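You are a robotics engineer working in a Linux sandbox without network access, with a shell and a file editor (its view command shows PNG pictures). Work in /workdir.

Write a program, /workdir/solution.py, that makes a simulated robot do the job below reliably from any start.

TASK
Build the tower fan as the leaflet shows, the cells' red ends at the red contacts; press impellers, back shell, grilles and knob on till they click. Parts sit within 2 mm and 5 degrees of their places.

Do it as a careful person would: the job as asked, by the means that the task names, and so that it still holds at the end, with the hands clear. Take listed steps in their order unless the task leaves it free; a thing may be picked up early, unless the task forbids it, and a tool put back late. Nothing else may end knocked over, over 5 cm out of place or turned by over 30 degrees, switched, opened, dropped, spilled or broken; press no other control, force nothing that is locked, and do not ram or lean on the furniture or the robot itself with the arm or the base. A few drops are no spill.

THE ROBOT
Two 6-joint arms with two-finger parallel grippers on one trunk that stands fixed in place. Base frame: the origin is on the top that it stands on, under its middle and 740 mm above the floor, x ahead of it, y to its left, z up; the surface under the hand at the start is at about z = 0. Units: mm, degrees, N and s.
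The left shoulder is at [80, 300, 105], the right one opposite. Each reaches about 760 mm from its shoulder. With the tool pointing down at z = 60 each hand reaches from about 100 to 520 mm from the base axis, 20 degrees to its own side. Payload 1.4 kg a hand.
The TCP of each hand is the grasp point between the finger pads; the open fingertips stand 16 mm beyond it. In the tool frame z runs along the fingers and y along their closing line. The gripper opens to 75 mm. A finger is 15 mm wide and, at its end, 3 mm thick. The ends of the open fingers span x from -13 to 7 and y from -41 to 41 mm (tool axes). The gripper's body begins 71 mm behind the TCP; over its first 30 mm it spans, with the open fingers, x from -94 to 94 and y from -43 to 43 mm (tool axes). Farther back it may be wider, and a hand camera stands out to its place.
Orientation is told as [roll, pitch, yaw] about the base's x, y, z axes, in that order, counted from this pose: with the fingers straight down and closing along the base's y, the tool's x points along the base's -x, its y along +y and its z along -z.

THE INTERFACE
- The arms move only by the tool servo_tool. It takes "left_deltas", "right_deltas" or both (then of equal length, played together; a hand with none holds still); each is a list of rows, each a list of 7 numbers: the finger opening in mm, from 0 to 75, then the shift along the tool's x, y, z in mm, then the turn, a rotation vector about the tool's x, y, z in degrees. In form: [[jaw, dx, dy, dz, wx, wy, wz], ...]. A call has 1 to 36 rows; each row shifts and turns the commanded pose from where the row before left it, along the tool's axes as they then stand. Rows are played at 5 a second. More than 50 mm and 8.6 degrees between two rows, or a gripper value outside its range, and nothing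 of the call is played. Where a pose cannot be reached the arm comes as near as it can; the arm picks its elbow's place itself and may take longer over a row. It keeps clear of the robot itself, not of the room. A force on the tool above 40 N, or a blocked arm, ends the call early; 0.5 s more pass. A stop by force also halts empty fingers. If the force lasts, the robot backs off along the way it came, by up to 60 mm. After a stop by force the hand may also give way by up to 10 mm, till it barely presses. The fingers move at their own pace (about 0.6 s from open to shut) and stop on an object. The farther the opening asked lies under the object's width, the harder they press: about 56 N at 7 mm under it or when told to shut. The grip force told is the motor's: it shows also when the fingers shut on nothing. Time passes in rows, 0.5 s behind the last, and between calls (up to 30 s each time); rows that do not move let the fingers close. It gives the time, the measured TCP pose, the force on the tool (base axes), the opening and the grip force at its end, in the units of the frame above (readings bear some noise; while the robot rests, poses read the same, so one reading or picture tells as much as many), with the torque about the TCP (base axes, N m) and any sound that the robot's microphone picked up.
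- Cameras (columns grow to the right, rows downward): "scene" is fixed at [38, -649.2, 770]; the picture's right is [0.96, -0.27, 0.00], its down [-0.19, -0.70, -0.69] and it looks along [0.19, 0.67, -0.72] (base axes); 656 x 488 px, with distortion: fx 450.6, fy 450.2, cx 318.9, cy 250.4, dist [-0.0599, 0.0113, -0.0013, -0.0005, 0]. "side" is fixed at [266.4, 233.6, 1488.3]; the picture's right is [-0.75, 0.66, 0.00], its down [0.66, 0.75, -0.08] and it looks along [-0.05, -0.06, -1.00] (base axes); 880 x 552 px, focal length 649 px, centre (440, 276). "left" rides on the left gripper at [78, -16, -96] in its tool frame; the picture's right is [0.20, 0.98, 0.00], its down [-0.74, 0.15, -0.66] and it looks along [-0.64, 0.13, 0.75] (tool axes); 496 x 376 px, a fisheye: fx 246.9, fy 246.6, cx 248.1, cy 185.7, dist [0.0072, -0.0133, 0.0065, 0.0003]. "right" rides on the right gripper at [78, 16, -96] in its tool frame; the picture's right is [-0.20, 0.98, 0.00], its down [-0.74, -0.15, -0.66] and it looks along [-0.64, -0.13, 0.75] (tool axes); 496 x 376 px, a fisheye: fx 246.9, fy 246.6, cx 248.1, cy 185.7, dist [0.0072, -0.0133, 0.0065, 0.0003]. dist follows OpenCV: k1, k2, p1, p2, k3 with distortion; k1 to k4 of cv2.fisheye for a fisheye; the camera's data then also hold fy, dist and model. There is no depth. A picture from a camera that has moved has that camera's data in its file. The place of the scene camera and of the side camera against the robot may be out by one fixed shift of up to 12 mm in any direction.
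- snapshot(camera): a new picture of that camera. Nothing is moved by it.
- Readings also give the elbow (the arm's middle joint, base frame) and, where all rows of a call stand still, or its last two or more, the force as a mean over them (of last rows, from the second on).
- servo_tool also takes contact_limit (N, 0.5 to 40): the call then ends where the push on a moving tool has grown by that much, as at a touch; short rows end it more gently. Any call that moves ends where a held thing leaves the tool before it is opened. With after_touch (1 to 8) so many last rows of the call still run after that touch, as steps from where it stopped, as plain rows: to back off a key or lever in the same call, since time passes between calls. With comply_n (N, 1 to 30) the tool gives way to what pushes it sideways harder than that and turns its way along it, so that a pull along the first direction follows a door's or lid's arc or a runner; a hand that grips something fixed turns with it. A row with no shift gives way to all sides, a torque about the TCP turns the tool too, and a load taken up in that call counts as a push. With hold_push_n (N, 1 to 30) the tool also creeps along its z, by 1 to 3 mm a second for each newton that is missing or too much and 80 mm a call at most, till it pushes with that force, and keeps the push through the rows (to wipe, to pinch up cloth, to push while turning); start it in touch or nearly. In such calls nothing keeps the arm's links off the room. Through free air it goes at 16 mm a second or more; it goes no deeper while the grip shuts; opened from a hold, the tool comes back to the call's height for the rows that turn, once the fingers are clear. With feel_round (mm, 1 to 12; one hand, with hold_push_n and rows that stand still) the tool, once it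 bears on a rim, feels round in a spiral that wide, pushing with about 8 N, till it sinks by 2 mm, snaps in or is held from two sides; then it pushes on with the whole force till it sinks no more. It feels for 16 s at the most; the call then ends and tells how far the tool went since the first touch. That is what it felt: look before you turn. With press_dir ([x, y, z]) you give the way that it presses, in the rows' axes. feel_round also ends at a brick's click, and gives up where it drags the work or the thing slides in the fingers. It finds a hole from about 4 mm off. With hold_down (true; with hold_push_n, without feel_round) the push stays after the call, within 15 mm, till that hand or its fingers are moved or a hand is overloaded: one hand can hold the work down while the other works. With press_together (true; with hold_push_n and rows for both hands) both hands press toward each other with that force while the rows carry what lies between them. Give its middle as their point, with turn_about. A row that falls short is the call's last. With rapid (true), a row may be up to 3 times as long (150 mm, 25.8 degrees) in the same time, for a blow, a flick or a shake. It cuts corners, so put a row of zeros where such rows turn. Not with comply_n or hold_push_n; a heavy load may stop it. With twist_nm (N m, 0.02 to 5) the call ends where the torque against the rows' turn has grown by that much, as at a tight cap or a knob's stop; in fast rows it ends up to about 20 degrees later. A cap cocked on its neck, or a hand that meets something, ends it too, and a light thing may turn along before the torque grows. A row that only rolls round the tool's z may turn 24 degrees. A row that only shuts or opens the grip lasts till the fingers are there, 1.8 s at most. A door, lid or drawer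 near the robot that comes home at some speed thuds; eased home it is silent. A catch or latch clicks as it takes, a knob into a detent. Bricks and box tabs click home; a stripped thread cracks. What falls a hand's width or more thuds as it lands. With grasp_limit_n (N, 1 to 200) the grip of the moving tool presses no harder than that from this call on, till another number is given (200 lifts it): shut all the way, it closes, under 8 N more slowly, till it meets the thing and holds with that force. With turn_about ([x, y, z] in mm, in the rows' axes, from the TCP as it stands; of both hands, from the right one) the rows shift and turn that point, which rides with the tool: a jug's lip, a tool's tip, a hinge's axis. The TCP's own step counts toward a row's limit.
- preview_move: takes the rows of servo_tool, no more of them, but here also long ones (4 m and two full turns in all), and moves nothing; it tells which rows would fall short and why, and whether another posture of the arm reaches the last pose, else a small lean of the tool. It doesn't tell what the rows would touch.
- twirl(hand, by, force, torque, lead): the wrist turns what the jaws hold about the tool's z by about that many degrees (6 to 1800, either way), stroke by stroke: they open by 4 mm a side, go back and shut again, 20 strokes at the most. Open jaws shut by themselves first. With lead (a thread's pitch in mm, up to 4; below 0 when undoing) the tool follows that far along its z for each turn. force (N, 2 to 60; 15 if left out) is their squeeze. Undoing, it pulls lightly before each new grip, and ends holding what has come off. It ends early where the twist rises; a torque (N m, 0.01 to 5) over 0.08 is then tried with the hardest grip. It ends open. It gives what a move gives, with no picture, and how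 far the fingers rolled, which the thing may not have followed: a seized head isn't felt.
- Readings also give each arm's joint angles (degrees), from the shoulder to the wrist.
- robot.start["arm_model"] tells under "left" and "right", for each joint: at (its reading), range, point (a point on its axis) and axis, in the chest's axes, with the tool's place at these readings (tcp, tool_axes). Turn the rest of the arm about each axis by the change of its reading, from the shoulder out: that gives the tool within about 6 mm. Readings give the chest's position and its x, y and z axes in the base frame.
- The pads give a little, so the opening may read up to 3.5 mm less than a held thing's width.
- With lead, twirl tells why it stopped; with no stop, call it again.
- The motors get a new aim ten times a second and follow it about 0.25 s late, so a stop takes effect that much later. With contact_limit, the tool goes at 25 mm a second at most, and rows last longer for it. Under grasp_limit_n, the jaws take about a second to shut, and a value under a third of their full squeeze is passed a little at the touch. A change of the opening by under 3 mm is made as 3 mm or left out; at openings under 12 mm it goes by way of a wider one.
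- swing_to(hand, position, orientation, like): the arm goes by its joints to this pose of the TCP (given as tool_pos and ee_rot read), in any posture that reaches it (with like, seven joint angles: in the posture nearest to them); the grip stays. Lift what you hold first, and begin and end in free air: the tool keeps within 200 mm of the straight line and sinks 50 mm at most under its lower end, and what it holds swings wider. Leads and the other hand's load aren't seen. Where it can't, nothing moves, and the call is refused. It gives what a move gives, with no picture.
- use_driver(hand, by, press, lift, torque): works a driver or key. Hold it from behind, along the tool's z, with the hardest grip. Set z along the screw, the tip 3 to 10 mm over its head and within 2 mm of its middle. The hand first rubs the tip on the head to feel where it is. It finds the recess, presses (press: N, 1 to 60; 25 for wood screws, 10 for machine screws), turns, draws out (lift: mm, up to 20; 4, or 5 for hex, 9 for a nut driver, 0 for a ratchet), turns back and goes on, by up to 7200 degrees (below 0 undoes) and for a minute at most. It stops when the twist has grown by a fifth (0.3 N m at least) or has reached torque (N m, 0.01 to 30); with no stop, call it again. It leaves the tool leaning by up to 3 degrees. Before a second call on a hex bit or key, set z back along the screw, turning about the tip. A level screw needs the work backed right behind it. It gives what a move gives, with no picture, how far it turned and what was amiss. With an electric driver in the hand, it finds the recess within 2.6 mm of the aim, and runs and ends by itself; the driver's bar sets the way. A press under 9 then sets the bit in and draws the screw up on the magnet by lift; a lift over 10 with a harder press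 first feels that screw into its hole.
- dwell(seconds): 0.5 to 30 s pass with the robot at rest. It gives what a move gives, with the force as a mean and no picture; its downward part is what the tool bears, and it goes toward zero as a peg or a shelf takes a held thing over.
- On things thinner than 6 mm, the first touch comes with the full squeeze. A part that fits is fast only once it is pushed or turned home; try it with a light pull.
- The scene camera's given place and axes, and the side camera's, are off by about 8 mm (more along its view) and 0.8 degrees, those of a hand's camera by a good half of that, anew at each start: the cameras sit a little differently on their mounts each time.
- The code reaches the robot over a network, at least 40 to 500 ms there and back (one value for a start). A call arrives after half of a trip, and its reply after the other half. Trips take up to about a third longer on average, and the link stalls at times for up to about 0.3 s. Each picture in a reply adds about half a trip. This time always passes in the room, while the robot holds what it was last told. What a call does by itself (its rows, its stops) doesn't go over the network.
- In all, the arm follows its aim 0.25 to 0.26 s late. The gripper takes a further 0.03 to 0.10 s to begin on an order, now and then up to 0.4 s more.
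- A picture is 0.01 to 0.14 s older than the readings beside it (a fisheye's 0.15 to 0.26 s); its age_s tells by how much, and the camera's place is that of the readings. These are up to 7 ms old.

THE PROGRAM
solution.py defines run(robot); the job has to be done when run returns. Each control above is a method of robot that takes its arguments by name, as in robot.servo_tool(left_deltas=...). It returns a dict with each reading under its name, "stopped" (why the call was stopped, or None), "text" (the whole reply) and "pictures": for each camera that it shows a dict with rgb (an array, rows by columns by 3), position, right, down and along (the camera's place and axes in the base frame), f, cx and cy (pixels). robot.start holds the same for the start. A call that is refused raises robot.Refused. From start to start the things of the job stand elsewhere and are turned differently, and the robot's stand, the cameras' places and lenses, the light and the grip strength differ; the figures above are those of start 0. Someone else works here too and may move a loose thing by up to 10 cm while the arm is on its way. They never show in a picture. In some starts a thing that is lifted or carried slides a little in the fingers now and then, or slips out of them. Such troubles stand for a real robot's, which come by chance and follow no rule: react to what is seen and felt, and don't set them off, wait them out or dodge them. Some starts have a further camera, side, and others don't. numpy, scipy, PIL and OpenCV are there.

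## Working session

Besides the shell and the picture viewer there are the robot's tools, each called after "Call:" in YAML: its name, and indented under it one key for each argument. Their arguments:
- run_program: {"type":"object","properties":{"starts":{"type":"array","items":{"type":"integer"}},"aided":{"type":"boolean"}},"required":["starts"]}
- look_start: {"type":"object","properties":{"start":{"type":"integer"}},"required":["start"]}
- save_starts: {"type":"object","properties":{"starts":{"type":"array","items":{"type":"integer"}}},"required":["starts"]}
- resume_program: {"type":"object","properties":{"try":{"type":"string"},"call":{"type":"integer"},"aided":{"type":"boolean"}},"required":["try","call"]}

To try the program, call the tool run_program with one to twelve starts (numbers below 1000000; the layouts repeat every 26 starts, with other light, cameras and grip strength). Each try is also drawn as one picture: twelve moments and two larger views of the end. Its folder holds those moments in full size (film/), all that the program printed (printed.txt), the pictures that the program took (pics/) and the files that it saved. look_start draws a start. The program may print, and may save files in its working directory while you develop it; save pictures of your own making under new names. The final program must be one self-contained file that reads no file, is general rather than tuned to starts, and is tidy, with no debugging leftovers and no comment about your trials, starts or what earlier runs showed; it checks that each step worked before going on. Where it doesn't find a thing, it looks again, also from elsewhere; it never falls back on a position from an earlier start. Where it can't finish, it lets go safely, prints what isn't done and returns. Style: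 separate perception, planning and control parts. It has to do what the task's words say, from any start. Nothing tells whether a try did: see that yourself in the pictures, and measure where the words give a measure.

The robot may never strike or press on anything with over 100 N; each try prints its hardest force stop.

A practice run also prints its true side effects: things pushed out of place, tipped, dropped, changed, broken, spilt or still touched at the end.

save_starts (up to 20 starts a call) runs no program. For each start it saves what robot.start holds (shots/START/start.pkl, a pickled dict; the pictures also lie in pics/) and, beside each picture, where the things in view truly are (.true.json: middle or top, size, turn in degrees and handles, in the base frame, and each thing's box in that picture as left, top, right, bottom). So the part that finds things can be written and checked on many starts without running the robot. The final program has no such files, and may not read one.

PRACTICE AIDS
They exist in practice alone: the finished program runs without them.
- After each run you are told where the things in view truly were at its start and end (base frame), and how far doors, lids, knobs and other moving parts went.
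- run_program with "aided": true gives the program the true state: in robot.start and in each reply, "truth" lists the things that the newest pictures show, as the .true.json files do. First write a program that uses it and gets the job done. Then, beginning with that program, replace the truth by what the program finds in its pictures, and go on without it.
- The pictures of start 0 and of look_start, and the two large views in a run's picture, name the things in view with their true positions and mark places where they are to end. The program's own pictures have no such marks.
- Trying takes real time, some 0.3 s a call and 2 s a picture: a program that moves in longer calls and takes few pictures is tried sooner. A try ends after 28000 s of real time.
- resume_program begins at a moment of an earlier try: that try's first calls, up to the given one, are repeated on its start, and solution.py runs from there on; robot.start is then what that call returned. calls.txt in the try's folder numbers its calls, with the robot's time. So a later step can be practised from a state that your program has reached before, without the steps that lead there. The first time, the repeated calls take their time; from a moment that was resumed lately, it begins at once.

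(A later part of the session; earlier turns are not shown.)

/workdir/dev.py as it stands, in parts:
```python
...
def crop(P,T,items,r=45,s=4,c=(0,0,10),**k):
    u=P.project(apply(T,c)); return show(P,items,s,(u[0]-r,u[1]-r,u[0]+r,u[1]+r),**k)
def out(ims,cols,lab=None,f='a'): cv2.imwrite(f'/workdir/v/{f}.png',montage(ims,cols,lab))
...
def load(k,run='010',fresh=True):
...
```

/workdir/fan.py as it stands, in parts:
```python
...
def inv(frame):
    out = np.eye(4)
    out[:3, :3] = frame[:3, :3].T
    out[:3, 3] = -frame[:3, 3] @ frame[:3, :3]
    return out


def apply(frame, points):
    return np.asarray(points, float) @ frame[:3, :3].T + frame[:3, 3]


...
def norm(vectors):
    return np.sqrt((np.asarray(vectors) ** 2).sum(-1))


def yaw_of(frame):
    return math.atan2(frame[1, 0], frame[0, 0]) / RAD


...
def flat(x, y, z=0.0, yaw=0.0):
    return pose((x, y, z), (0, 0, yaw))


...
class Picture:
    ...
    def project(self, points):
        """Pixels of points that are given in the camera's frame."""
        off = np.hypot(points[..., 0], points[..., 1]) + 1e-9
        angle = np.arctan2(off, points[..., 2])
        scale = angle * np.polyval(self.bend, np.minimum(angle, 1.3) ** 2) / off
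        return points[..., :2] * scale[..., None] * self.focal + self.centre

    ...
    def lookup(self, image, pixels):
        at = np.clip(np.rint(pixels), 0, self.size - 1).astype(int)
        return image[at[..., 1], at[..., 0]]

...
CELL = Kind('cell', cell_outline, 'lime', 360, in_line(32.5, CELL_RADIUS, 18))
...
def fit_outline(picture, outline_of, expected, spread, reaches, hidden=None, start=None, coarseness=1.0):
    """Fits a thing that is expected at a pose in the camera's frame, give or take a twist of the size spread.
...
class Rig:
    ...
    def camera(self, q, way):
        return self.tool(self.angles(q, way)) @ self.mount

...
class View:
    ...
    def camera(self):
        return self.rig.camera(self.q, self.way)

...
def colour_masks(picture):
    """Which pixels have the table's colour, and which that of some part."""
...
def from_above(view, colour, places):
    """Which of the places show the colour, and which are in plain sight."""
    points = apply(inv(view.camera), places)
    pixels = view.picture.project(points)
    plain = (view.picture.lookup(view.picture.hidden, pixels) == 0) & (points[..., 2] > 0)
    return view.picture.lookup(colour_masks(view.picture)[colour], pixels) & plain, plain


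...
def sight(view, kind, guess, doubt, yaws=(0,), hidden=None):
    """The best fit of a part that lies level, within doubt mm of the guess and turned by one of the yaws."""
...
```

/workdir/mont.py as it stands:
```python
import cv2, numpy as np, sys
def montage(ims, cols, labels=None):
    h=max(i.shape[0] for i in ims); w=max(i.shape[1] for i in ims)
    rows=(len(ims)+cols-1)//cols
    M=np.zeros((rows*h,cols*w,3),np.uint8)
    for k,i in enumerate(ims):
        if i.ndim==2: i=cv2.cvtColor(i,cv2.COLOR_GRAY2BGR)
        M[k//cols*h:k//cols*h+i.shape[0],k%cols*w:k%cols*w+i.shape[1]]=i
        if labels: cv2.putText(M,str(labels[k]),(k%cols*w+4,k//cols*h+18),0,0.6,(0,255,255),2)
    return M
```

```bash
cd /workdir && cat src/l_grasp.py ex.py dev.py
```

```text
# ======================================================= planning: grasps and seats

@dataclass(frozen=True)
class Handling:
    """How a kind of part is held and built in."""
    height: float                                       # of the fingertips over the part's underside
    width: float                                        # that the gripper reads when it holds the part
    across: tuple                                       # the hand's yaws against the part; none if any will do
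    seat: float                                         # height of its underside in the front shell's frame
    clear: float                                        # this far over its seat it is clear of everything
    entry: float                                        # and this far over it a close fit begins
    slack: float                                        # how far off it may be aimed there
    clicks: bool


HANDLING = {
    MOTOR: Handling(20, 48.7, (), -15.1, 19.5, 15.1, 0.8, False),
    IMPELLER: Handling(5, 33.0, (), 16.4, 12, 7, 0.8, True),
    DUCT: Handling(10.5, 47.0, (), 11.3, 24, 5.5, 0.8, False),
    CELL: Handling(6, 16.4, (0, 180), -4.1, 17, 12.5, 0.6, False),
    BOARD: Handling(7.5, 12.8, (0, 90, 180, 270), -2.3, 16, 6.5, 0.5, False),
    BACK: Handling(17, 59.6, (0, 180), 0.8, 54, 13, 0.8, True),
    GRILLE: Handling(4.3, 56.6, (), 40, 15, 3, 0.8, True),
    KNOB: Handling(5, 20.5, (), 40, 14, 9, 0.6, True),
}
SEATS = {MOTOR: [(x, 0) for x in WELLS], IMPELLER: [(x, 0) for x in WELLS], DUCT: [(x, 0) for x in WELLS],
         CELL: [(-73.5, -15.5), (-73.5, 15.5)], BOARD: [(BOARD_X, 0)], BACK: [(0, 0)],
         GRILLE: [(x, 0) for x in WELLS], KNOB: [(BOARD_X, 0)]}
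FINGERTIP = np.array([-1.5, 0, 15.2])
HOVER = 55.0                                            # the hand looks at a part from this far over its grasp
APPROACH = 20.0                                         # and comes straight down to it from this far
SEAT_LEANS, TABLE_LEANS = (0, 8, 16), range(-24, 41, 8)
EASY = 4.0                                              # a grasp of less ease is worth a detour


@dataclass(frozen=True)
class Grasp:
    """A way for an arm to hold a part."""
    rig: Rig
    yaw: float                                          # of the hand against the part
    lean: float                                         # of the fingers, about their closing line
    roll: float                                         # of the hand round a cell's axis
    ease: float = 0.0

    @property
    def rolled(self):
        return CELL_AXIS @ flat(0, 0, 0, self.roll) @ inv(CELL_AXIS)

    def tool(self, kind, frame):
        """The tool's pose on a part that lies at a level frame."""
        tips = frame @ self.rolled @ flat(0, 0, HANDLING[kind].height + 4 * abs(math.sin(self.lean * RAD)), self.yaw)
        return tips @ DOWN @ pose(turn=(0, -self.lean, 0)) @ pose(-FINGERTIP)

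    def placing(self, kind, held, frame):
        """The tool's pose that brings a part to a frame; held is the part's true pose in the tool's frame."""
        turn = yaw_of(inv(frame @ self.rolled) @ self.tool(kind, frame) @ held)
        if HANDLING[kind].across:
            turn = kind.period * round(turn / kind.period)
        return frame @ self.rolled @ flat(0, 0, 0, turn) @ inv(held)

    def opening(self, kind):
        return min(75.0, HANDLING[kind].width + 20 - 0.4 * abs(self.roll))


@dataclass(frozen=True)
class Plan:
    """To take a part and bring it to a frame: its seat or, on the way there, a place on the table."""
    ease: float
    part: Part
    take: Grasp
    put: Grasp
    frame: np.ndarray
    seated: bool


def grasp_frame(kind, frame):
    """The frame that the grasps of a part on the table are counted in."""
    return frame if HANDLING[kind].across else flat(*frame[:3, 3])


def rated(space, grasp, tool, rise, hover, hand):
    """The grasp with its ease, for a tool that comes from hover mm over a pose, the last rise mm straight down.

    It counts less if it is like one that did not work.
    """
    rig = grasp.rig
    postures = [reach(rig, tool), reach(rig, raised(tool, rise))]
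    if any(angles is None for angles in postures):
        return None
    margin, room = min(12, *(joint_margin(angles - rig.offset) for angles in postures)), 15
    for angles in postures + [stance(rig, raised(tool, hover))]:
        room = -99 if angles is None else min(room, space.room(angles, hand))
        if room < -12:
            return None
    ease = min(room, 4 * room) + 0.5 * margin - 0.02 * abs(postures[0][5]) - 20 * space.world.blame(rig, tool)
    return replace(grasp, ease=ease - 0.3 * max(grasp.lean, -1.5 * grasp.lean) - 0.4 * abs(grasp.roll))


def all_grasps(rig, kind, leans, rolls=(0,)):
    return [Grasp(rig, *way) for way in itertools.product(HANDLING[kind].across or range(0, 360, 15), leans, rolls)]


def rated_on_table(space, grasp, kind, frame):
    return rated(space, grasp, grasp.tool(kind, frame), APPROACH, HOVER, hand_balls(grasp.rig.side, grasp.opening(kind)))


def table_grasps(world, rigs, part, frame, leans):
    """The ways to take a part from a frame on the table, or to put it there."""
    kind, found = part.kind, []
    rolls = (0, -10, 10, -20, 20) if kind is CELL and frame[2, 3] == 0 else (0,)
    for rig in rigs:
        if norm(frame[:2, 3] - foot_of(rig)) < 720:
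            space = Space(world, rig, part)
            found += [rated_on_table(space, grasp, kind, frame) for grasp in all_grasps(rig, kind, leans, rolls)]
    return list(filter(None, found))


def seat_grasps(world, rigs, kind, seat):
    """The ways to hold a part while it is built in. The fingers have most room at the shell's sides."""
    found, rise = [], HANDLING[kind].clear + 4
    for rig in rigs:
        space = Space(world, rig)
        for grasp in all_grasps(rig, kind, SEAT_LEANS):
            off_line = abs(wrap(grasp.yaw, 180))
            if off_line <= (30 if kind is GRILLE else 90):
                grasp = rated(space, grasp, grasp.tool(kind, world.shell @ seat), rise, rise + 8, hand_balls(rig.side, None))
                found += [replace(grasp, ease=grasp.ease - 0.06 * off_line)] if grasp else []
    return found


def free_seats(world, kind):
    seats = [flat(x, y, HANDLING[kind].seat) for x, y in SEATS[kind]]
    return [seat for seat in seats
            if not any(part.kind is kind and norm((part.pose - seat)[:2, 3]) < 10 for part in world.built)]


def best_of(plans):
    return max(filter(None, plans), key=lambda plan: plan.ease, default=None)


def jointly(*eases):
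    return 0.8 * min(eases) + 0.2 * max(eases)


def pair_up(part, takes, puts, frame, seated):
    """The best plan from a way to take a part and a way to put it that hold it alike, or None."""
    period = part.kind.period if HANDLING[part.kind].across else 15
    return best_of(Plan(jointly(take.ease, put.ease), part, take, put, frame, seated) for take in takes for put in puts
                   if take.rig is put.rig and take.lean == put.lean and wrap(take.yaw - put.yaw, period) == 0)


def free_places(world, part):
    """Level frames on the bare table where a part would have room."""
    posts, bare = np.vstack([world.posts(part), FIXTURES]), distance_from(~world.table)
    frames = []
    for yaw in range(0, round(part.kind.period), 15) if HANDLING[part.kind].across else [0]:
        spots = MAP[::2, ::2][(bare[::2, ::2] > 24) & (abs(MAP[::2, ::2] - (300, 0, 0)) < (185, 480, 1)).all(2)]
        bodies = np.array(bodies_at(part.kind.bodies, flat(0, 0, 0, yaw)))
        middles = spots[:, None, :2] + bodies[:, :2]
        gaps = (norm(middles[:, :, None] - posts[:, :2]) - posts[:, 2]).min(2) - bodies[:, 2]
        edges = bare[map_index(middles)] - bodies[:, 2]
        rooms = np.minimum(gaps.min(1), edges.min(1) + 12)
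        frames += [(min(room, 35), flat(*spot, yaw)) for spot, room in zip(spots, rooms) if room > 16]
    return frames


def plan_detour(world, rigs, part, seat, puts):
    """A plan to put a part down at a place from where an arm can build it in, or None."""
    def best_few(grasps):
        top = max((grasp.ease for grasp in grasps), default=0)
        return [grasp for grasp in grasps if grasp.ease > top - 8]

    def promise(place):
        room, frame = place
        first, second = (min(norm(frame[:2, 3] - foot_of(rig)) for rig in arms) for arms in (takers, builders))
        return room - 0.25 * max(0, first - 400) - 0.25 * max(0, second - 350) - 0.2 * max(0, 200 - min(first, second))

    takes = best_few(table_grasps(world, rigs, part, grasp_frame(part.kind, part.pose), TABLE_LEANS))
    puts = best_few(puts)
    if not takes or not puts:
        return None
    takers, builders = ({grasp.rig for grasp in grasps} for grasps in (takes, puts))
    tried, plans = [], []
    for _, frame in sorted(free_places(world, part), key=promise, reverse=True):
        if any(norm(frame[:2, 3] - other[:2, 3]) + abs(wrap(yaw_of(frame) - yaw_of(other))) < 40 for other in tried):
            continue
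        tried.append(frame)
        there = table_grasps(world, rigs, part, frame, {grasp.lean for grasp in takes + puts})
        first, second = pair_up(part, takes, there, frame, False), pair_up(part, there, puts, seat, True)
        if first and second:
            plans.append(replace(first, ease=min(first.ease, second.ease) - 5))
        if len(plans) >= 5 or len(tried) >= 150:
            break
    return best_of(plans)


def plan_next(world, rigs, kind):
    """A plan that brings a loose part of a kind nearer to a free seat, or None.

    The parts are shared out among the seats so that as few as can be need a detour.
    """
    parts, seats = world.of_kind(kind), free_seats(world, kind)
    takes = [table_grasps(world, rigs, part, grasp_frame(kind, part.pose), SEAT_LEANS) for part in parts]
    puts = [seat_grasps(world, rigs, kind, seat) for seat in seats]
    direct = {(p, s): pair_up(parts[p], takes[p], puts[s], seats[s], True)
              for p in range(len(parts)) for s in range(len(seats))}
    easy = {pair: plan for pair, plan in direct.items() if plan and plan.ease > EASY}
    shares = [[easy[p, s] for s, p in enumerate(order) if (p, s) in easy]
              for order in itertools.permutations(range(max(len(parts), len(seats))), len(seats))]
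    share = max(shares, key=lambda plans: sum(10 + plan.ease for plan in plans))
    if share:
        return share[0]
    return best_of([*direct.values()] + [plan_detour(world, rigs, part, seats[0], puts[0]) for part in parts])


# dev: logging wrappers
from dev import *
import fan,os,io,traceback
cv2.setNumThreads(0)
LOG=[]; CALLS=[]; TAG=['']; ROB=[None]
class Spy:
    def __init__(s,robot): s.r=robot; s.start=robot.start; s.Refused=robot.Refused; s.n=0; s.last=robot.start; s.truth=robot.start.get('truth',[]); ROB[0]=s
    def __getattr__(s,name):
        f=getattr(s.r,name)
        def g(**k):
            try: r=f(**k)
            except s.Refused as e: note('  REFUSED',name,str(e)[:200]); raise
            s.n+=1
            if name=='preview_move':
                if any('fall short' in q for q in r): note('  PREVIEW',s.n,TAG[0],r['text'][:260].replace('\n',' '))
                return r
            if 't' in r and name!='preview_move': s.last=r
            if r.get('truth'): s.truth=r['truth']
            if r.get('stopped') or name=='swing_to' or any('reach' in q for q in r): note('  STOP',s.n,name,{a:b for a,b in r.items() if a=='t' or not(a.startswith(('left_','right_','chest')) or a in('pictures','truth','text'))})
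            if r.get('heard'): note('    heard',r['heard'],s.n)
            CALLS.append(dict(n=s.n,name=name,tag=TAG[0],rows=len(k.get('left_deltas') or k.get('right_deltas') or []),reply={a:b for a,b in r.items() if a not in('pictures','truth','text')})); return r
        return g
def snapshot(self):
    s=self.robot.snapshot(camera=self.hand); data=s['pictures'][self.hand]
    v=View(Picture(data,self.width),self.rig,self.q,self.way)
    LOG.append(dict(h=self.hand,tag=TAG[0],pic={k:x for k,x in data.items() if k!='rgb'},jaw=self.width,q=self.q,way=self.way,truth=self.robot.truth,t=self.reply['t'],n=self.robot.n,load=self.load and (self.load.part.kind.name,self.load.gripped.copy(),self.load.held.copy()))); return v
Arm.snapshot=snapshot
_send=Arm.send
def send(self,aims,jaw=None,**k):
    try: _send(self,aims,jaw,**k)
    finally: CALLS[-1].update(h=self.hand,aim=aims[-1],q=self.q,way=self.way,bias=self.bias.copy(),tool=self.tool)
Arm.send=send
F=[None]
def fmt(x):
    if isinstance(x,(float,np.floating)): return '%.2f'%x
    if isinstance(x,np.ndarray): return '['+' '.join('%.1f'%v for v in x.ravel())+']'
    return x
def note(*a):
    if F[0] is None: F[0]=open('notes.txt','w')
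    print(*map(fmt,a),file=F[0],flush=True)
fan.print=lambda *a: note('PRINT',*a)
def save(B,**k): pickle.dump(dict(log=LOG,calls=CALLS,rigs={a.hand:a.rig for a in B.arms},shell=B.world.shell,built=[(p.kind.name,p.pose) for p in B.world.built],**k),open('log.pkl','wb'))
def truth_near(kind,p):
    c=[t for t in ROB[0].truth if kind.name in t['name']]
    return min(c,key=lambda t:norm(np.array(t['centre'][:2])-p[:2])) if c else None
def tfmt(t,T): return t and f"{fmt(apply(inv(T),t['centre']))} z{t['foot_top_z']} tilt {t['tilt']} yaw {t['yaw']}"
class Pk(pickle.Pickler):
    def persistent_id(s,o):
        if isinstance(o,Spy): return 'robot'
        if isinstance(o,Kind): return o.name
class Up(pickle.Unpickler):
    def persistent_load(s,i): return s.robot if i=='robot' else {k.name:k for k in KIT}[i]
def checkpoint(B):
    robot=ROB[0]; B.arms[0].relax(); V=B.world.views; B.world.views=[[v for v in V if v.rig is r][-1] for r in B.rigs]
    with open('ck_%d_%.2f.pkl'%(robot.n,robot.last['t']),'wb') as f: Pk(f).dump((B.__dict__,robot.n,robot.last['left_tool_pos'],robot.last['right_tool_pos']))
    B.world.views=V
def restore(B):
    robot=ROB[0]
    if robot.start.get('t',1)==0: return False
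    for f in sorted(glob.glob('/workdir/runs/*/ck_*_%.2f.pkl'%robot.start['t']),reverse=True):
        u=Up(open(f,'rb')); u.robot=robot; d,n,p,p2=u.load()
        if norm(np.subtract(p,robot.start['left_tool_pos']))+norm(np.subtract(p2,robot.start['right_tool_pos']))<1: B.__dict__.update(d); robot.n=n; note('restored',f); return True
    raise Exception('no checkpoint %s'%robot.start['t'])
def wrap_(cls,name,after=None,before=None):
    f=getattr(cls,name)
    def g(self,*a,**k):
        n=ROB[0].n; old=TAG[0]; TAG[0]=name
        try:
            pre=before and before(self,*a,**k); r=f(self,*a,**k)
        finally: TAG[0]=old
        if after: after(self,r,ROB[0].n-n,pre,*a,**k)
        return r
    setattr(cls,name,g)
def force(arm): return np.array(arm.reply[arm.hand+'_ft_force'])
_survey=Workplace.survey
def survey(B):
    if not restore(B):
        _survey(B); W=B.world
        note('SURVEY',ROB[0].last['t'],twist_of(W.shell),'n',ROB[0].n,{k.name:len(W.of_kind(k))-n for k,n in KIT.items() if len(W.of_kind(k))!=n},'cpu %.0f'%time.process_time())
Workplace.survey=survey
_plan=fan.plan_next
def plan_(W,rigs,kind):
    p=_plan(W,rigs,kind)
    if p: note(kind.name.upper(),'LR'[p.take.rig.side<0],p.part.pose[:3,3],'->','seat' if p.seated else 'table',p.frame[:2,3],'yaw',p.take.yaw,p.put.yaw,'lean',p.take.lean,'roll',p.take.roll,'ease %.0f'%p.ease,'ck',ROB[0].n,'t %.0f'%ROB[0].last['t'])
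    return p
fan.plan_next=plan_
wrap_(Builder,'advance',before=lambda B,k: checkpoint(B))
wrap_(Workplace,'search',lambda B,r,n,p,k: n and note('SEARCH',k.name,n,'calls'))
wrap_(Builder,'aim_at',lambda B,r,n,p,v,part,g,pl,d: note('  seen',r[0][:3,3],'truth',tfmt(truth_near(part.kind,r[0][:3,3]),levelled(r[0],0))))
wrap_(Arm,'lower',lambda a,r,n,p,T,s: note('  lower',n,(a.tool-T)[:3,3],force(a)))
wrap_(Arm,'settle',lambda a,r,n,p,T: note('  settle',n,twist_of(inv(T)@a.tool)))
wrap_(Arm,'trim',lambda a,r,n,p,h,f,sp,s: note('   trim',n,p,a.miss(h,f,sp)),lambda a,h,f,sp,s: a.miss(h,f,sp))
wrap_(Arm,'press',lambda a,r,n,p,f: note('   press',f,'dz',(a.tool@a.load.held)[2,3]-p,force(a)),lambda a,f:(a.tool@a.load.held)[2,3])
wrap_(Builder,'sight_load',lambda B,r,n,p,a,v: note('   load',ROB[0].n,'w',a.width,r.support,r.shown,twist_of(inv(a.load.gripped)@a.load.held)))
wrap_(Builder,'sight_assembly',lambda B,r,n,p,a,v: note('   asm',r.support,r.shown,twist_of(inv(B.world.shell)@v.camera@r.seen_at)))
wrap_(Builder,'sink',lambda B,r,n,p,a,T,*x: note('  sink',n,'h',r,p,twist_of(inv(T@a.load.held)@a.tool@a.load.held),force(a)),lambda B,a,T,*x: ((a.tool-T)@a.load.held)[2,3])
for nm in('press_home','take','put_down','insert','line_up','look_past','recover','let_go'): wrap_(Builder,nm)
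def _chk(B,r,n,p,a,plan):
    note('  DONE',r[0].support,r[0].shown,r[1],tfmt(truth_near(plan.part.kind,(B.world.shell@plan.frame)[:3,3]),B.world.shell@plan.frame))
wrap_(Builder,'check_seated',_chk)
_init=Builder.__init__; BB=[None]
def init(B,robot): _init(B,robot); BB[0]=B
Builder.__init__=init
wrap_(Workplace,'look_further',lambda B,r,n,p: note('  further',n,[k.name for k in KIT if B.world.lacks(k)]))
_clear=Builder.clear
def clear(B,arm):
    try: _clear(B,arm)
    except Trouble as t: note('PRINT clear:',str(t)); raise
Builder.clear=clear
def dev_run(robot):
    try: fan.run(Spy(robot))
    except Exception: note(traceback.format_exc()); print('crash')
    finally: note('END t',ROB[0].last['t'],'calls',ROB[0].n,'pics',len(LOG),'cpu %.0f'%time.process_time()); save(BB[0])
from fan import *; import lib,pickle,glob,time,sys
from mont import montage
np.set_printoptions(precision=2,suppress=True,linewidth=170)
KS=[0,1,3,5,6,9,11,14,16,18,21,23]
ldp=lib.ldp
def NOM(h): s=SIDES[h]; return flat(78,-16*s,-96,90-11.6*s)@pose(turn=(-41,0,0))
def show(P,items=(),s=2,box=None,gain=1.3,mask=None):
    im=np.clip(P.rgb[:,:,::-1]*gain,0,255).astype(np.uint8)
    if mask is not None: im[mask>0,1]//=2
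    x0,y0,x1,y1=box if box is not None else (0,0,496,376)
    im=cv2.warpAffine(im,np.array([[s,0,(.5-x0)*s-.5],[0,s,(.5-y0)*s-.5]],float),(int((x1-x0)*s),int((y1-y0)*s)),flags=cv2.INTER_CUBIC)
    for it in items:
        T,O=it[:2]; col=it[2] if len(it)>2 else (0,0,255)
        if callable(O): e=inv(T)[:3,3]; O=O(e,max(1,norm(e)/120))
        for u in (P.project(apply(T,O[:,:3]))+.5-(x0,y0))*s-.5:
            if abs(u).max()<3000: cv2.circle(im,(int(u[0]*16),int(u[1]*16)),6 if s>2 else 1,col,-1,cv2.LINE_AA,4)
    return im
def crop(P,T,items,r=45,s=4,c=(0,0,10),**k):
    u=P.project(apply(T,c)); return show(P,items,s,(u[0]-r,u[1]-r,u[0]+r,u[1]+r),**k)
def out(ims,cols,lab=None,f='a'): cv2.imwrite(f'/workdir/v/{f}.png',montage(ims,cols,lab))
def scan(k,run='009'):
    D=ldp(f'runs/{run}_start{k}/scan.pkl'); rigs={h:Rig(SIDES[h],np.array([.5,25,75,81,89.3,.7])) for h in SIDES}; V=[]; way={}
    for d in D:
        h=d['h']; way[h]=np.where(abs(d['dir'])>1.5,np.sign(d['dir']),way.get(h,0))
        V.append(View(Picture(d['pic'],d['r'][h+'_grip_width']),rigs[h],read_joints(d['r'],h),way[h]))
    for r in rigs.values():
        Ps=[v.picture for v in V if v.rig is r]; r.learn_mount([Ps[i] for i in (0,3,7,7)])
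        for P in Ps: hide_hand(P,r.mount)
    return rigs,V[:12],D[0]['r']['truth']
def picfiles(k,run): return sorted((f for f in glob.glob(f'runs/{run}_start{k}/pics/*.png') if '/000_' not in f),key=lambda f:int(f.split('/')[-1].split('_')[0]))
def load(k,run='010',fresh=True):
    D=ldp(f'runs/{run}_start{k}/log.pkl'); rigs={h:Rig(SIDES[h],np.array([.5,25,75,81,89.3,.7])) for h in SIDES} if fresh else D['rigs']; V=[]
    fs=picfiles(k,run)[-len(D['log']):]
    for l in D['log']:
        if 'rgb' not in l['pic']: l['pic']['rgb']=cv2.imread(fs[len(V)])[:,:,::-1]
        v=View(Picture(l['pic'],l['jaw']),rigs[l['h']],l['q'],l['way']); v.tag=l['tag']; v.truth=l.get('truth'); v.h=l['h']; v.t=l['t']; v.n=l.get('n'); v.load=l.get('load'); V.append(v)
    for h,r in rigs.items():
        if fresh: r.learn_mount([v.picture for v in V if v.h==h][:5])
    for v in V: hide_hand(v.picture,v.rig.mount)
    return rigs,V,D
def mapim(W,truth=(),s=4):
    im=np.where(W.table[...,None],(90,120,150),(40,40,40)).astype(np.uint8); im[W.headroom<=0]=(220,220,220)
    im=cv2.resize(im[::-1,::-1].copy(),None,fx=s,fy=s,interpolation=cv2.INTER_NEAREST)
    px=lambda x,y:(int((MAP.shape[1]-.5-(y-MAP[0,0,1])/MAP_CELL)*s),int((MAP.shape[0]-.5-(x-MAP[0,0,0])/MAP_CELL)*s))
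    for x,y,r,t in W.obstacles(): cv2.circle(im,px(x,y),int(r/MAP_CELL*s),(0,255,0),1)
    for t in truth: cv2.circle(im,px(*t['centre'][:2]),3,(0,0,255),-1)
    return im
def ck(k,run,n=None):
    import ex
    fs=sorted(glob.glob(f'runs/{run}_start{k}/ck_*.pkl'),key=lambda f:int(f.split('ck_')[1].split('_')[0]))
    f=fs[0] if n is None else [f for f in fs if int(f.split('ck_')[1].split('_')[0])<=n][-1]
    u=ex.Up(open(f,'rb')); u.robot=None; return u.load()[0]
def mpx(x,y,s=4): return (int((MAP.shape[1]-.5-(y-MAP[0,0,1])/MAP_CELL)*s),int((MAP.shape[0]-.5-(x-MAP[0,0,0])/MAP_CELL)*s))
```

```bash
cd /workdir && grep -h "  lower" runs/018_start*/notes.txt | awk '{print $2}' | sort -n | uniq -c | head; grep -h "  lower" runs/018_start*/notes.txt | sed 's/[][]/ /g' | awk '{print int($8)}' | sort -n | uniq -c | tr '\n' ';'; cat bias.py | head -40; ls runs | tail -50 | tr '\n' ' '
```

```text
    202 2
      2 4
      9 5
      1 6
      1 7
      4 8
      1 10
      1 13
      1 14
      1 16
     10 0;     35 1;    134 2;     42 3;      1 4;      1 5;from dev import *
KD={k.name:k for k in KIT}; R={k:[] for k in KD}; run=sys.argv[1]
for k in sys.argv[2].split(','):
    rigs,V,D=load(k,run,False); S=D['shell']; B=[Part(KD[n],p) for n,p in D['built']]; nb=0
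    for i,v in enumerate(V):
        if v.tag=='check_seated':
            u=V[i-1]; part=B[nb]; nb+=1
            if part.kind is BACK or u.load is None: continue
            held=u.load[2]; hs=inv(u.rig.mount)@held
            if part.kind is CELL:
                w=V[i-2]; hs=fit_held(w.picture,CELL,w.rig.mount,w.load[1]).seen_at
            fa=fit_outline(u.picture,assembly_outline(B[:nb-1]),inv(u.camera)@S,(2,2,1,.4,.4,.5),(8,6,4,3,2,2),hiding(u.picture,part.kind,hs))
            if fa.support<.6: continue
            seat=fa.seen_at@part.pose; e=apply(inv(seat),hs[:3,3]); cam=inv(seat)[:3,3]; toolx=(inv(seat)@inv(u.rig.mount))[:2,0]
            a=bearing(toolx); e=rot((0,0,-a))@e; R[part.kind.name].append([*e,wrap(yaw_of(inv(seat)@hs),180) if HANDLING[part.kind].across else 0,fa.shown,u.rig.side])
for n,r in R.items():
    if r:
        r=np.array(r); r[:,1]*=r[:,5]; print(n,len(r),'med',np.median(r,0)[:5],'sd',1.48*np.median(abs(r-np.median(r,0)),0)[:4],'max',abs(r).max(0)[:4])
        if n in('board','cell','knob'): print(r[:,:4].round(1).tolist())
010_start4 011_start0 011_start14 011_start5 011_start9 012_start0 012_start5 012_start9 013_start0 013_start1 013_start10 013_start14 013_start18 013_start2 013_start3 013_start4 013_start5 013_start6 013_start7 013_start9 014_start0 014_start10 015_start0 015_start10 016_start11 016_start12 016_start13 016_start15 016_start16 016_start17 016_start8 017_start19 017_start20 017_start21 017_start22 017_start23 017_start24 017_start25 018_start1 018_start10 018_start15 018_start16 018_start18 018_start2 018_start21 018_start22 018_start24 018_start4 018_start6 018_start7 
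```

```bash
cd /workdir && export OMP_NUM_THREADS=1 && grep -H "  lower" runs/018_start*/notes.txt | awk '$3>3' | cut -c6-110; cat > cz.py <<'E'
from dev import *
ims=[];lab=[]
for run,ks in (('018',[1,10,15,16,18,21,22,24,4,6,7]),):
  for k in ks:
    rigs,V,D=load(k,run,False); seen=set()
    for i,v in enumerate(V):
        if v.tag!='take' or v.load is not None: continue
        c=[t for t in v.truth if 'cell' in t['name']]
        tool=v.camera@inv(v.rig.mount); tip=apply(tool,(0,0,16))
        for t in c:
            p=np.array(t['centre'],float)
            if norm(p[:2]-tip[:2])>35 or p[2]>22 or abs(v.picture.jaw-36)>12: continue
            z=t['foot_top_z'][0]
            best=max((sight(v,CELL,flat(*p[:2],4,t['yaw']+a),10) for a in (0,90,180,270)),key=lambda f:f.support)
            S=v.camera@best.seen_at
            free=fit_outline(v.picture,CELL.outline,best.seen_at,(5,5,8,.4,.4,3),(3,2,2)); zf=(v.camera@free.seen_at)[2,3]
            eye=v.camera[:3,3]; F=flat(*eye+(S[:3,3]-eye)*(8-eye[2])/(S[2,3]-eye[2]),yaw_of(S))
            sh=[from_above(v,'dark',apply(F,[(x,s*y,2) for x in range(-15,16,3) for y in np.arange(10,21.)])) for s in(-1,1)]
            tb=[from_above(v,'table',apply(F,[(x,s*y,2) for x in range(-15,16,3) for y in np.arange(10,21.)])) for s in(-1,1)]
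            key=(tuple(p),tip[2]>55)
            if key in seen: continue
            seen.add(key)
            print(k,v.n,'z',z,'free %.1f'%zf,'sup %.2f'%best.support,'dark',['%.2f'%(a.sum()/(b.sum()+1)) for a,b in sh],'tab',['%.2f'%(a.sum()/(b.sum()+1)) for a,b in tb])
            if tip[2]>55: ims.append(crop(v.picture,best.seen_at,[],60,2)); lab.append(f'{k} z{z}')
out(ims[:24],6,lab[:24])
E
python3 cz.py
```

```text
018_start1/notes.txt:  lower 5 [-2.8 -0.3 -1.9] [0.7 -0.8 2.5]
018_start1/notes.txt:  lower 14 [-1.6 -0.4 -0.5] [-2.6 1.1 2.2]
018_start1/notes.txt:  lower 5 [-2.6 1.8 -1.4] [0.4 0.1 2.7]
018_start1/notes.txt:  lower 8 [-1.8 0.9 0.2] [3.4 -0.6 1.8]
018_start1/notes.txt:  lower 8 [-1.4 1.3 -0.2] [6.9 -4.0 0.0]
018_start10/notes.txt:  lower 5 [-2.3 -2.2 0.2] [-0.3 0.6 1.9]
018_start10/notes.txt:  lower 5 [-0.3 -0.5 -0.2] [2.0 -2.7 1.8]
018_start16/notes.txt:  lower 4 [-1.6 -1.0 0.8] [-0.7 -0.1 4.1]
018_start16/notes.txt:  lower 10 [1.5 -0.1 1.2] [0.0 1.5 1.8]
018_start16/notes.txt:  lower 5 [0.8 -1.1 1.3] [-0.4 0.4 2.6]
018_start16/notes.txt:  lower 4 [-0.2 -0.5 0.2] [0.8 -1.3 2.3]
018_start18/notes.txt:  lower 8 [-1.7 0.7 -0.1] [0.2 0.7 0.4]
018_start22/notes.txt:  lower 13 [-0.6 -0.2 -0.7] [-2.1 -0.8 0.2]
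018_start22/notes.txt:  lower 5 [-0.5 -0.7 -1.0] [1.0 -0.1 1.7]
018_start4/notes.txt:  lower 7 [-1.1 -0.5 -0.4] [-0.3 -0.3 3.1]
018_start4/notes.txt:  lower 5 [-0.4 -0.7 1.9] [1.1 -2.0 2.4]
018_start4/notes.txt:  lower 5 [-0.5 -0.3 0.9] [0.4 -3.5 1.8]
018_start7/notes.txt:  lower 5 [0.8 -0.8 1.3] [1.0 0.8 2.1]
018_start7/notes.txt:  lower 6 [0.9 0.7 0.8] [8.0 -2.0 0.9]
018_start7/notes.txt:  lower 16 [-2.9 -1.5 1.2] [-0.1 0.7 2.9]
018_start7/notes.txt:  lower 8 [-0.5 -0.7 -1.0] [1.4 -3.3 0.2]
1 522 z 8.0 free 6.9 sup 0.91 dark ['0.99', '0.74'] tab ['0.00', '0.07']
1 525 z 8.0 free 6.6 sup 0.92 dark ['0.99', '0.81'] tab ['0.00', '0.07']
1 560 z 0.0 free -0.0 sup 0.89 dark ['0.00', '0.74'] tab ['0.98', '0.39']
1 563 z 0.0 free 0.3 sup 0.94 dark ['0.00', '0.90'] tab ['0.99', '0.07']
10 404 z 8.0 free -1.1 sup 0.90 dark ['0.86', '0.99'] tab ['0.56', '0.00']
10 410 z 0.0 free 2.5 sup 1.00 dark ['0.45', '0.37'] tab ['0.71', '0.96']
10 431 z -3.0 free 2.3 sup 1.00 dark ['0.30', '0.70'] tab ['0.83', '0.63']
10 433 z -3.0 free 2.5 sup 1.00 dark ['0.52', '0.90'] tab ['0.79', '0.47']
10 463 z 8.0 free 8.1 sup 1.00 dark ['0.87', '0.99'] tab ['0.46', '0.00']
15 465 z 0.0 free -1.5 sup 0.92 dark ['0.00', '0.83'] tab ['0.99', '0.43']
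15 468 z 0.0 free -1.1 sup 0.95 dark ['0.03', '0.94'] tab ['0.99', '0.27']
15 499 z 0.0 free -0.6 sup 0.89 dark ['0.53', '0.00'] tab ['0.64', '0.81']
15 502 z 0.0 free -0.3 sup 0.94 dark ['0.82', '0.00'] tab ['0.32', '0.79']
16 398 z 0.0 free 1.4 sup 0.80 dark ['0.75', '0.13'] tab ['0.41', '0.95']
16 400 z 0.0 free 0.4 sup 0.88 dark ['0.84', '0.34'] tab ['0.27', '0.97']
16 497 z 0.0 free 4.7 sup 0.79 dark ['0.07', '0.91'] tab ['0.86', '0.43']
16 500 z 0.0 free 3.8 sup 0.77 dark ['0.20', '0.97'] tab ['0.89', '0.21']
16 527 z 0.0 free 4.4 sup 0.81 dark ['0.00', '0.91'] tab ['0.84', '0.42']
16 530 z 0.0 free 4.2 sup 0.80 dark ['0.18', '0.97'] tab ['0.84', '0.20']
16 542 z -3.0 free 5.6 sup 0.79 dark ['0.05', '0.98'] tab ['0.88', '0.33']
16 545 z -3.0 free 4.8 sup 0.80 dark ['0.25', '0.96'] tab ['0.88', '0.20']
16 561 z -3.0 free 0.6 sup 0.84 dark ['0.04', '0.93'] tab ['0.93', '0.29']
16 564 z -3.0 free 1.0 sup 0.90 dark ['0.35', '0.96'] tab ['0.97', '0.15']
16 599 z -3.0 free -1.8 sup 0.74 dark ['0.92', '0.02'] tab ['0.63', '0.98']
16 602 z -3.0 free 0.1 sup 0.76 dark ['0.96', '0.04'] tab ['0.16', '0.99']
16 617 z -3.0 free -6.5 sup 0.65 dark ['0.87', '0.03'] tab ['0.80', '0.99']
16 620 z -3.0 free 0.0 sup 0.74 dark ['0.97', '0.02'] tab ['0.12', '0.99']
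16 632 z -3.0 free -1.2 sup 0.82 dark ['0.40', '0.00'] tab ['0.93', '0.89']
16 635 z -3.0 free -0.7 sup 0.91 dark ['0.54', '0.34'] tab ['0.74', '0.88']
16 661 z -3.0 free -1.3 sup 0.75 dark ['0.90', '0.01'] tab ['0.89', '0.98']
16 663 z -3.0 free -0.1 sup 0.79 dark ['0.92', '0.04'] tab ['0.57', '0.99']
16 715 z -3.0 free -0.6 sup 0.89 dark ['0.24', '0.05'] tab ['0.98', '0.86']
16 718 z -3.0 free -0.7 sup 0.94 dark ['0.34', '0.34'] tab ['0.95', '0.89']
18 525 z 0.0 free 0.1 sup 0.99 dark ['0.30', '0.89'] tab ['0.97', '0.68']
18 527 z 0.0 free -1.4 sup 0.99 dark ['0.60', '0.92'] tab ['0.74', '0.37']
18 586 z 0.0 free -0.0 sup 0.81 dark ['0.92', '0.13'] tab ['0.25', '0.99']
18 588 z 0.0 free 0.4 sup 0.81 dark ['0.89', '0.59'] tab ['0.14', '0.90']
18 895 z 0.0 free -1.7 sup 0.88 dark ['0.80', '0.06'] tab ['0.43', '0.84']
18 898 z 0.0 free -1.0 sup 0.94 dark ['0.85', '0.50'] tab ['0.36', '0.75']
21 465 z 0.0 free -0.5 sup 0.90 dark ['0.64', '0.34'] tab ['0.71', '0.98']
21 467 z 0.0 free -0.0 sup 0.93 dark ['0.73', '0.50'] tab ['0.59', '0.89']
21 502 z -3.0 free 1.0 sup 0.91 dark ['0.85', '0.56'] tab ['0.32', '0.98']
21 505 z -3.0 free 0.8 sup 0.91 dark ['0.90', '0.94'] tab ['0.20', '0.89']
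22 460 z 0.0 free -1.0 sup 0.90 dark ['0.07', '0.66'] tab ['0.98', '0.61']
22 463 z 0.0 free -0.4 sup 0.92 dark ['0.19', '0.70'] tab ['0.99', '0.55']
22 497 z 0.0 free 1.0 sup 0.92 dark ['0.32', '0.70'] tab ['0.90', '0.74']
22 499 z 0.0 free 0.4 sup 0.98 dark ['0.55', '0.59'] tab ['0.60', '0.83']
24 443 z 8.0 free 7.1 sup 1.00 dark ['0.35', '0.98'] tab ['0.64', '0.00']
24 446 z 8.0 free 7.1 sup 1.00 dark ['0.44', '0.99'] tab ['0.65', '0.00']
24 492 z 8.0 free 7.1 sup 0.98 dark ['0.81', '0.75'] tab ['0.00', '0.52']
24 495 z 8.0 free 6.9 sup 1.00 dark ['0.81', '0.92'] tab ['0.00', '0.35']
4 446 z 0.0 free 0.0 sup 0.92 dark ['0.16', '0.71'] tab ['0.98', '0.43']
4 449 z 0.0 free -0.2 sup 0.98 dark ['0.32', '0.82'] tab ['0.91', '0.37']
4 501 z 8.0 free 7.3 sup 0.90 dark ['0.42', '0.92'] tab ['0.61', '0.00']
4 504 z 8.0 free 7.3 sup 0.89 dark ['0.44', '0.90'] tab ['0.61', '0.00']
6 526 z 0.0 free -0.5 sup 1.00 dark ['0.33', '0.50'] tab ['0.98', '0.86']
6 529 z 0.0 free -0.2 sup 0.99 dark ['0.83', '0.66'] tab ['0.87', '0.73']
6 595 z 0.0 free 0.3 sup 0.99 dark ['0.30', '0.30'] tab ['0.86', '0.98']
6 598 z 0.0 free 0.4 sup 1.00 dark ['0.77', '0.70'] tab ['0.62', '0.70']
7 494 z 0.0 free -0.7 sup 1.00 dark ['0.04', '0.70'] tab ['0.93', '0.62']
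7 497 z 0.0 free -0.7 sup 1.00 dark ['0.17', '0.75'] tab ['0.99', '0.66']
7 573 z 0.0 free -5.0 sup 0.89 dark ['0.62', '0.89'] tab ['0.86', '0.38']
7 576 z 0.0 free 0.9 sup 0.83 dark ['0.85', '0.83'] tab ['0.65', '0.11']
7 606 z -3.0 free 0.2 sup 0.80 dark ['0.14', '0.70'] tab ['0.99', '0.59']
7 609 z -3.0 free 1.8 sup 0.79 dark ['0.39', '0.81'] tab ['0.98', '0.31']
```

View /workdir/v/a.png

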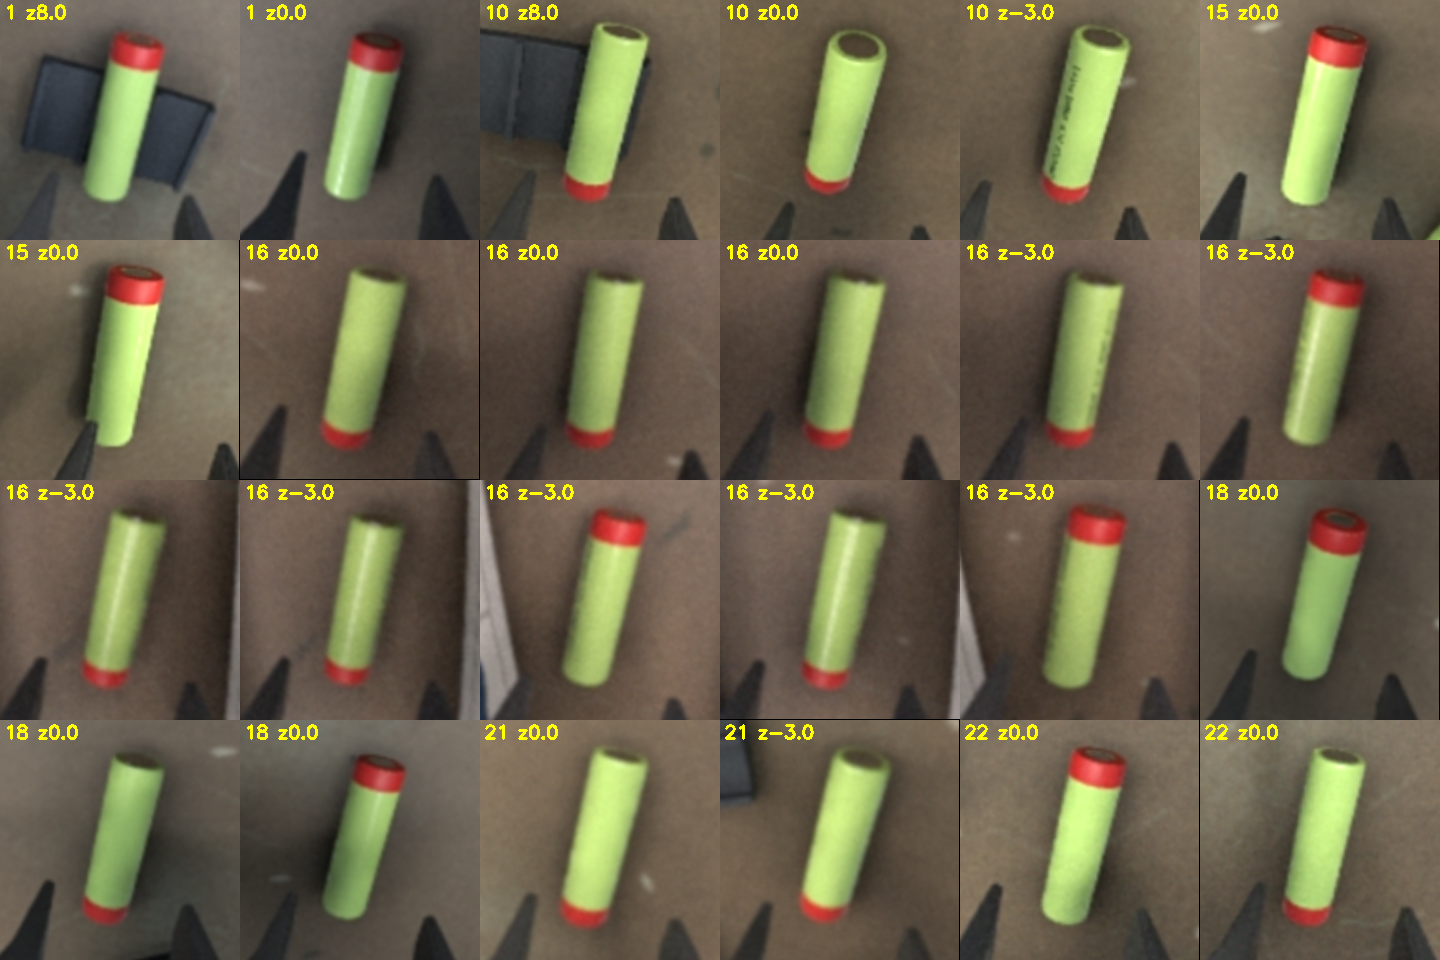

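```bash
cd /workdir && export OMP_NUM_THREADS=1 && python3 - <<'E'
import re
s=open('cz.py').read()
s=s.replace("""            key=""","""            light=np.log(v.picture.rgb+8); tone=np.stack([light[...,1],light[...,1]-light[...,0],light[...,2]-light[...,1]],-1); tone-=np.median(tone[colour_masks(v.picture)['table']][::7],0)
            to=[np.median(v.picture.lookup(tone,v.picture.project(apply(inv(v.camera)@F,[(x,s*y,2) for x in range(-15,16,3) for y in np.arange(13,23.)]))),0) for s in(-1,1)]
            to=max(to,key=lambda t:t[1]+t[2])
            key=""").replace("print(k,v.n","tip[2]>55 and print(k,z,to,end=' | '); 0 and print(k,v.n")
exec(s)
E
```

```text
1 8.0 [-0.53  0.17  0.21] | 1 0.0 [0.07 0.   0.01] | 10 8.0 [-0.69  0.17  0.22] | 10 0.0 [-0.25  0.   -0.01] | 10 -3.0 [-0.28  0.01  0.  ] | 15 0.0 [-0.36  0.03 -0.01] | 15 0.0 [0.12 0.05 0.01] | 16 0.0 [-0.41  0.02  0.01] | 16 0.0 [-0.4   0.01  0.01] | 16 0.0 [-0.4   0.01  0.01] | 16 -3.0 [-0.43  0.01  0.01] | 16 -3.0 [-0.47  0.01  0.  ] | 16 -3.0 [-0.14 -0.   -0.01] | 16 -3.0 [-0.15 -0.01 -0.01] | 16 -3.0 [-0.05 -0.   -0.01] | 16 -3.0 [-0.13  0.    0.  ] | 16 -3.0 [-0.09 -0.   -0.01] | 18 0.0 [-0.36  0.01  0.  ] | 18 0.0 [-0.53  0.05  0.02] | 18 0.0 [-0.4   0.03  0.02] | 21 0.0 [-0.3   0.01  0.  ] | 21 -3.0 [-0.43  0.01  0.01] | 22 0.0 [-0.32  0.   -0.  ] | 22 0.0 [-0.3   0.04  0.01] | 24 8.0 [-0.73  0.18  0.21] | 24 8.0 [-0.43  0.17  0.21] | 4 0.0 [-0.39  0.01  0.01] | 4 8.0 [-0.71  0.15  0.18] | 6 0.0 [-0.25  0.03 -0.01] | 6 0.0 [-0.22 -0.01 -0.01] | 7 0.0 [-0.28  0.05  0.  ] | 7 0.0 [-0.38  0.   -0.01] | 7 -3.0 [-0.12  0.01  0.01] | 
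```

```bash
cd /workdir && export OMP_NUM_THREADS=1 && cat ins.py summ.sh && python3 ins.py 018 | cut -c1-220 | head -50
```

```text
import sys,glob,re,collections
R=collections.defaultdict(list)
for f in sorted(glob.glob(f'/workdir/runs/{sys.argv[1]}_start*/notes.txt')):
    k=f.split('start')[1].split('/')[0]; cur=None
    for l in open(f):
        m=re.match(r'([A-Z]+)( SHELL)? ([LR]) .*-> (seat|table).* ck (\d+)',l)
        if m: cur=dict(k=k,ck=m[5],h=[],p=[],done=0,lower=0); (R[m[1]] if m[4]=='seat' else []).append(cur)
        elif cur:
            if l.startswith('  sink'): cur['h'].append(float(l.split()[3]))
            if l.startswith('   press'): cur['p'].append(int(l.split()[1]))
            if l.startswith('  DONE'): cur['done']=1
for kind,L in R.items():
    L=[c for c in L if c['h']]; one=[c for c in L if len(c['h'])==1 and c['done']]
    print(kind,len(L),'first-time',len(one),'h',[min(c['h'][0] for c in one),max(c['h'][0] for c in one)] if one else '','force',dict(collections.Counter(c['p'][-1] for c in L if c['done'] and c['p'])))
    for c in L:
        if c not in one: print('    ',c['k'],'ck',c['ck'],'OK' if c['done'] else 'FAIL',' '.join('%.1f'%h for h in c['h']),'presses',len(c['p']))
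#!/bin/bash
for d in $(ls -d runs/$1_start* | sort -t t -k3 -n); do echo "== ${d#*start}"; grep -E "^(SURVEY|PRINT|SEARCH|END|Trace|  STOP|  PREVIEW|  REFUSED|[A-Za-z]*Error)" $d/notes.txt | sed 's/PRINT Trying again://; s/^SURVEY [0-9.]* \[.*\]/SURVEY/' | cut -c1-${2:-170} | uniq -c | sed 's/^ *1 //; s/^ *//' ; done
MOTOR 36 first-time 35 h [-1.04, 0.99] force {5: 36}
     18 ck 115 OK 15.5 15.6 0.8 presses 1
IMPELLER 35 first-time 35 h [0.49, 2.15] force {22: 6, 18: 28, 33: 1}
DUCT 34 first-time 32 h [-1.5, 0.91] force {5: 33}
     21 ck 321 FAIL 1.0 presses 0
     7 ck 376 OK 7.3 2.2 presses 1
CELL 24 first-time 17 h [-0.04, 0.98] force {5: 21}
     16 ck 393 OK 6.2 0.9 presses 1
     16 ck 494 FAIL -2.4 presses 0
     16 ck 658 FAIL 0.8 presses 0
     18 ck 583 FAIL 6.2 9.1 8.0 2.3 2.7 1.8 7.5 2.6 2.7 -5.2 presses 3
     21 ck 499 OK 12.2 9.9 10.5 10.7 10.7 10.9 4.6 8.0 0.1 presses 1
     6 ck 521 OK 11.9 12.1 0.6 presses 1
     7 ck 489 OK 11.8 11.9 0.5 presses 1
BOARD 10 first-time 9 h [-2.03, 0.86] force {5: 10}
     24 ck 571 OK 7.3 5.3 6.0 4.9 6.3 5.3 -1.1 presses 1
BACK 10 first-time 4 h [0.44, 0.94] force {22: 6, 26: 1, 14: 1}
     10 ck 724 FAIL -2.2 -1.3 -3.0 -1.6 0.9 -3.1 -0.8 -1.7 -2.2 24.2 presses 54
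     15 ck 593 OK 4.0 4.4 0.6 presses 3
     16 ck 791 OK 3.3 0.7 presses 10
     18 ck 1013 FAIL 4.1 3.6 11.7 5.5 19.7 presses 0
     21 ck 801 OK 3.9 3.8 3.8 3.5 presses 1
     7 ck 693 OK 3.7 0.0 4.6 5.0 4.4 1.6 5.0 4.8 3.5 presses 15
GRILLE 24 first-time 24 h [-0.3, 1.6] force {22: 22, 18: 2}
KNOB 19 first-time 6 h [0.16, 0.92] force {18: 7}
     1 ck 846 OK 5.6 0.2 presses 2
     4 ck 839 FAIL 0.7 0.0 0.1 -0.3 -0.5 -0.4 -0.5 0.5 0.2 -1.4 presses 54
     4 ck 1099 FAIL -1.1 -0.6 -0.6 0.7 0.6 -0.7 -1.1 -1.0 -1.4 -1.4 presses 54
     4 ck 1336 FAIL -0.8 -0.1 -0.7 -0.7 -0.6 0.6 -0.8 -0.3 -0.4 -1.7 presses 54
     4 ck 1623 FAIL -0.8 presses 0
     4 ck 1658 FAIL 0.8 0.4 0.5 0.3 0.6 0.6 0.5 0.6 0.8 -0.7 presses 54
     4 ck 1908 FAIL -1.0 -1.2 -1.0 0.9 -1.6 -1.9 -1.6 -1.5 0.4 -1.6 presses 54
     4 ck 2202 FAIL -0.3 -0.6 0.2 -0.3 -0.4 -0.8 -0.1 0.7 0.8 -1.0 presses 54
     4 ck 2464 FAIL -1.3 -1.1 0.5 -0.9 -2.5 0.1 -1.1 -1.5 0.4 -3.0 presses 54
     4 ck 2803 FAIL -1.1 0.3 -1.7 -1.4 -0.4 -1.1 -1.5 -1.4 -0.0 -1.4 presses 54
     4 ck 3126 FAIL 0.9 0.7 -0.9 0.9 -1.1 -0.6 0.2 -1.0 -0.3 -1.0 presses 54
     4 ck 3404 FAIL 0.2 -0.2 0.8 1.0 0.2 0.8 0.2 0.4 0.4 -1.7 presses 54
     7 ck 1258 FAIL -1.6 presses 0
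```

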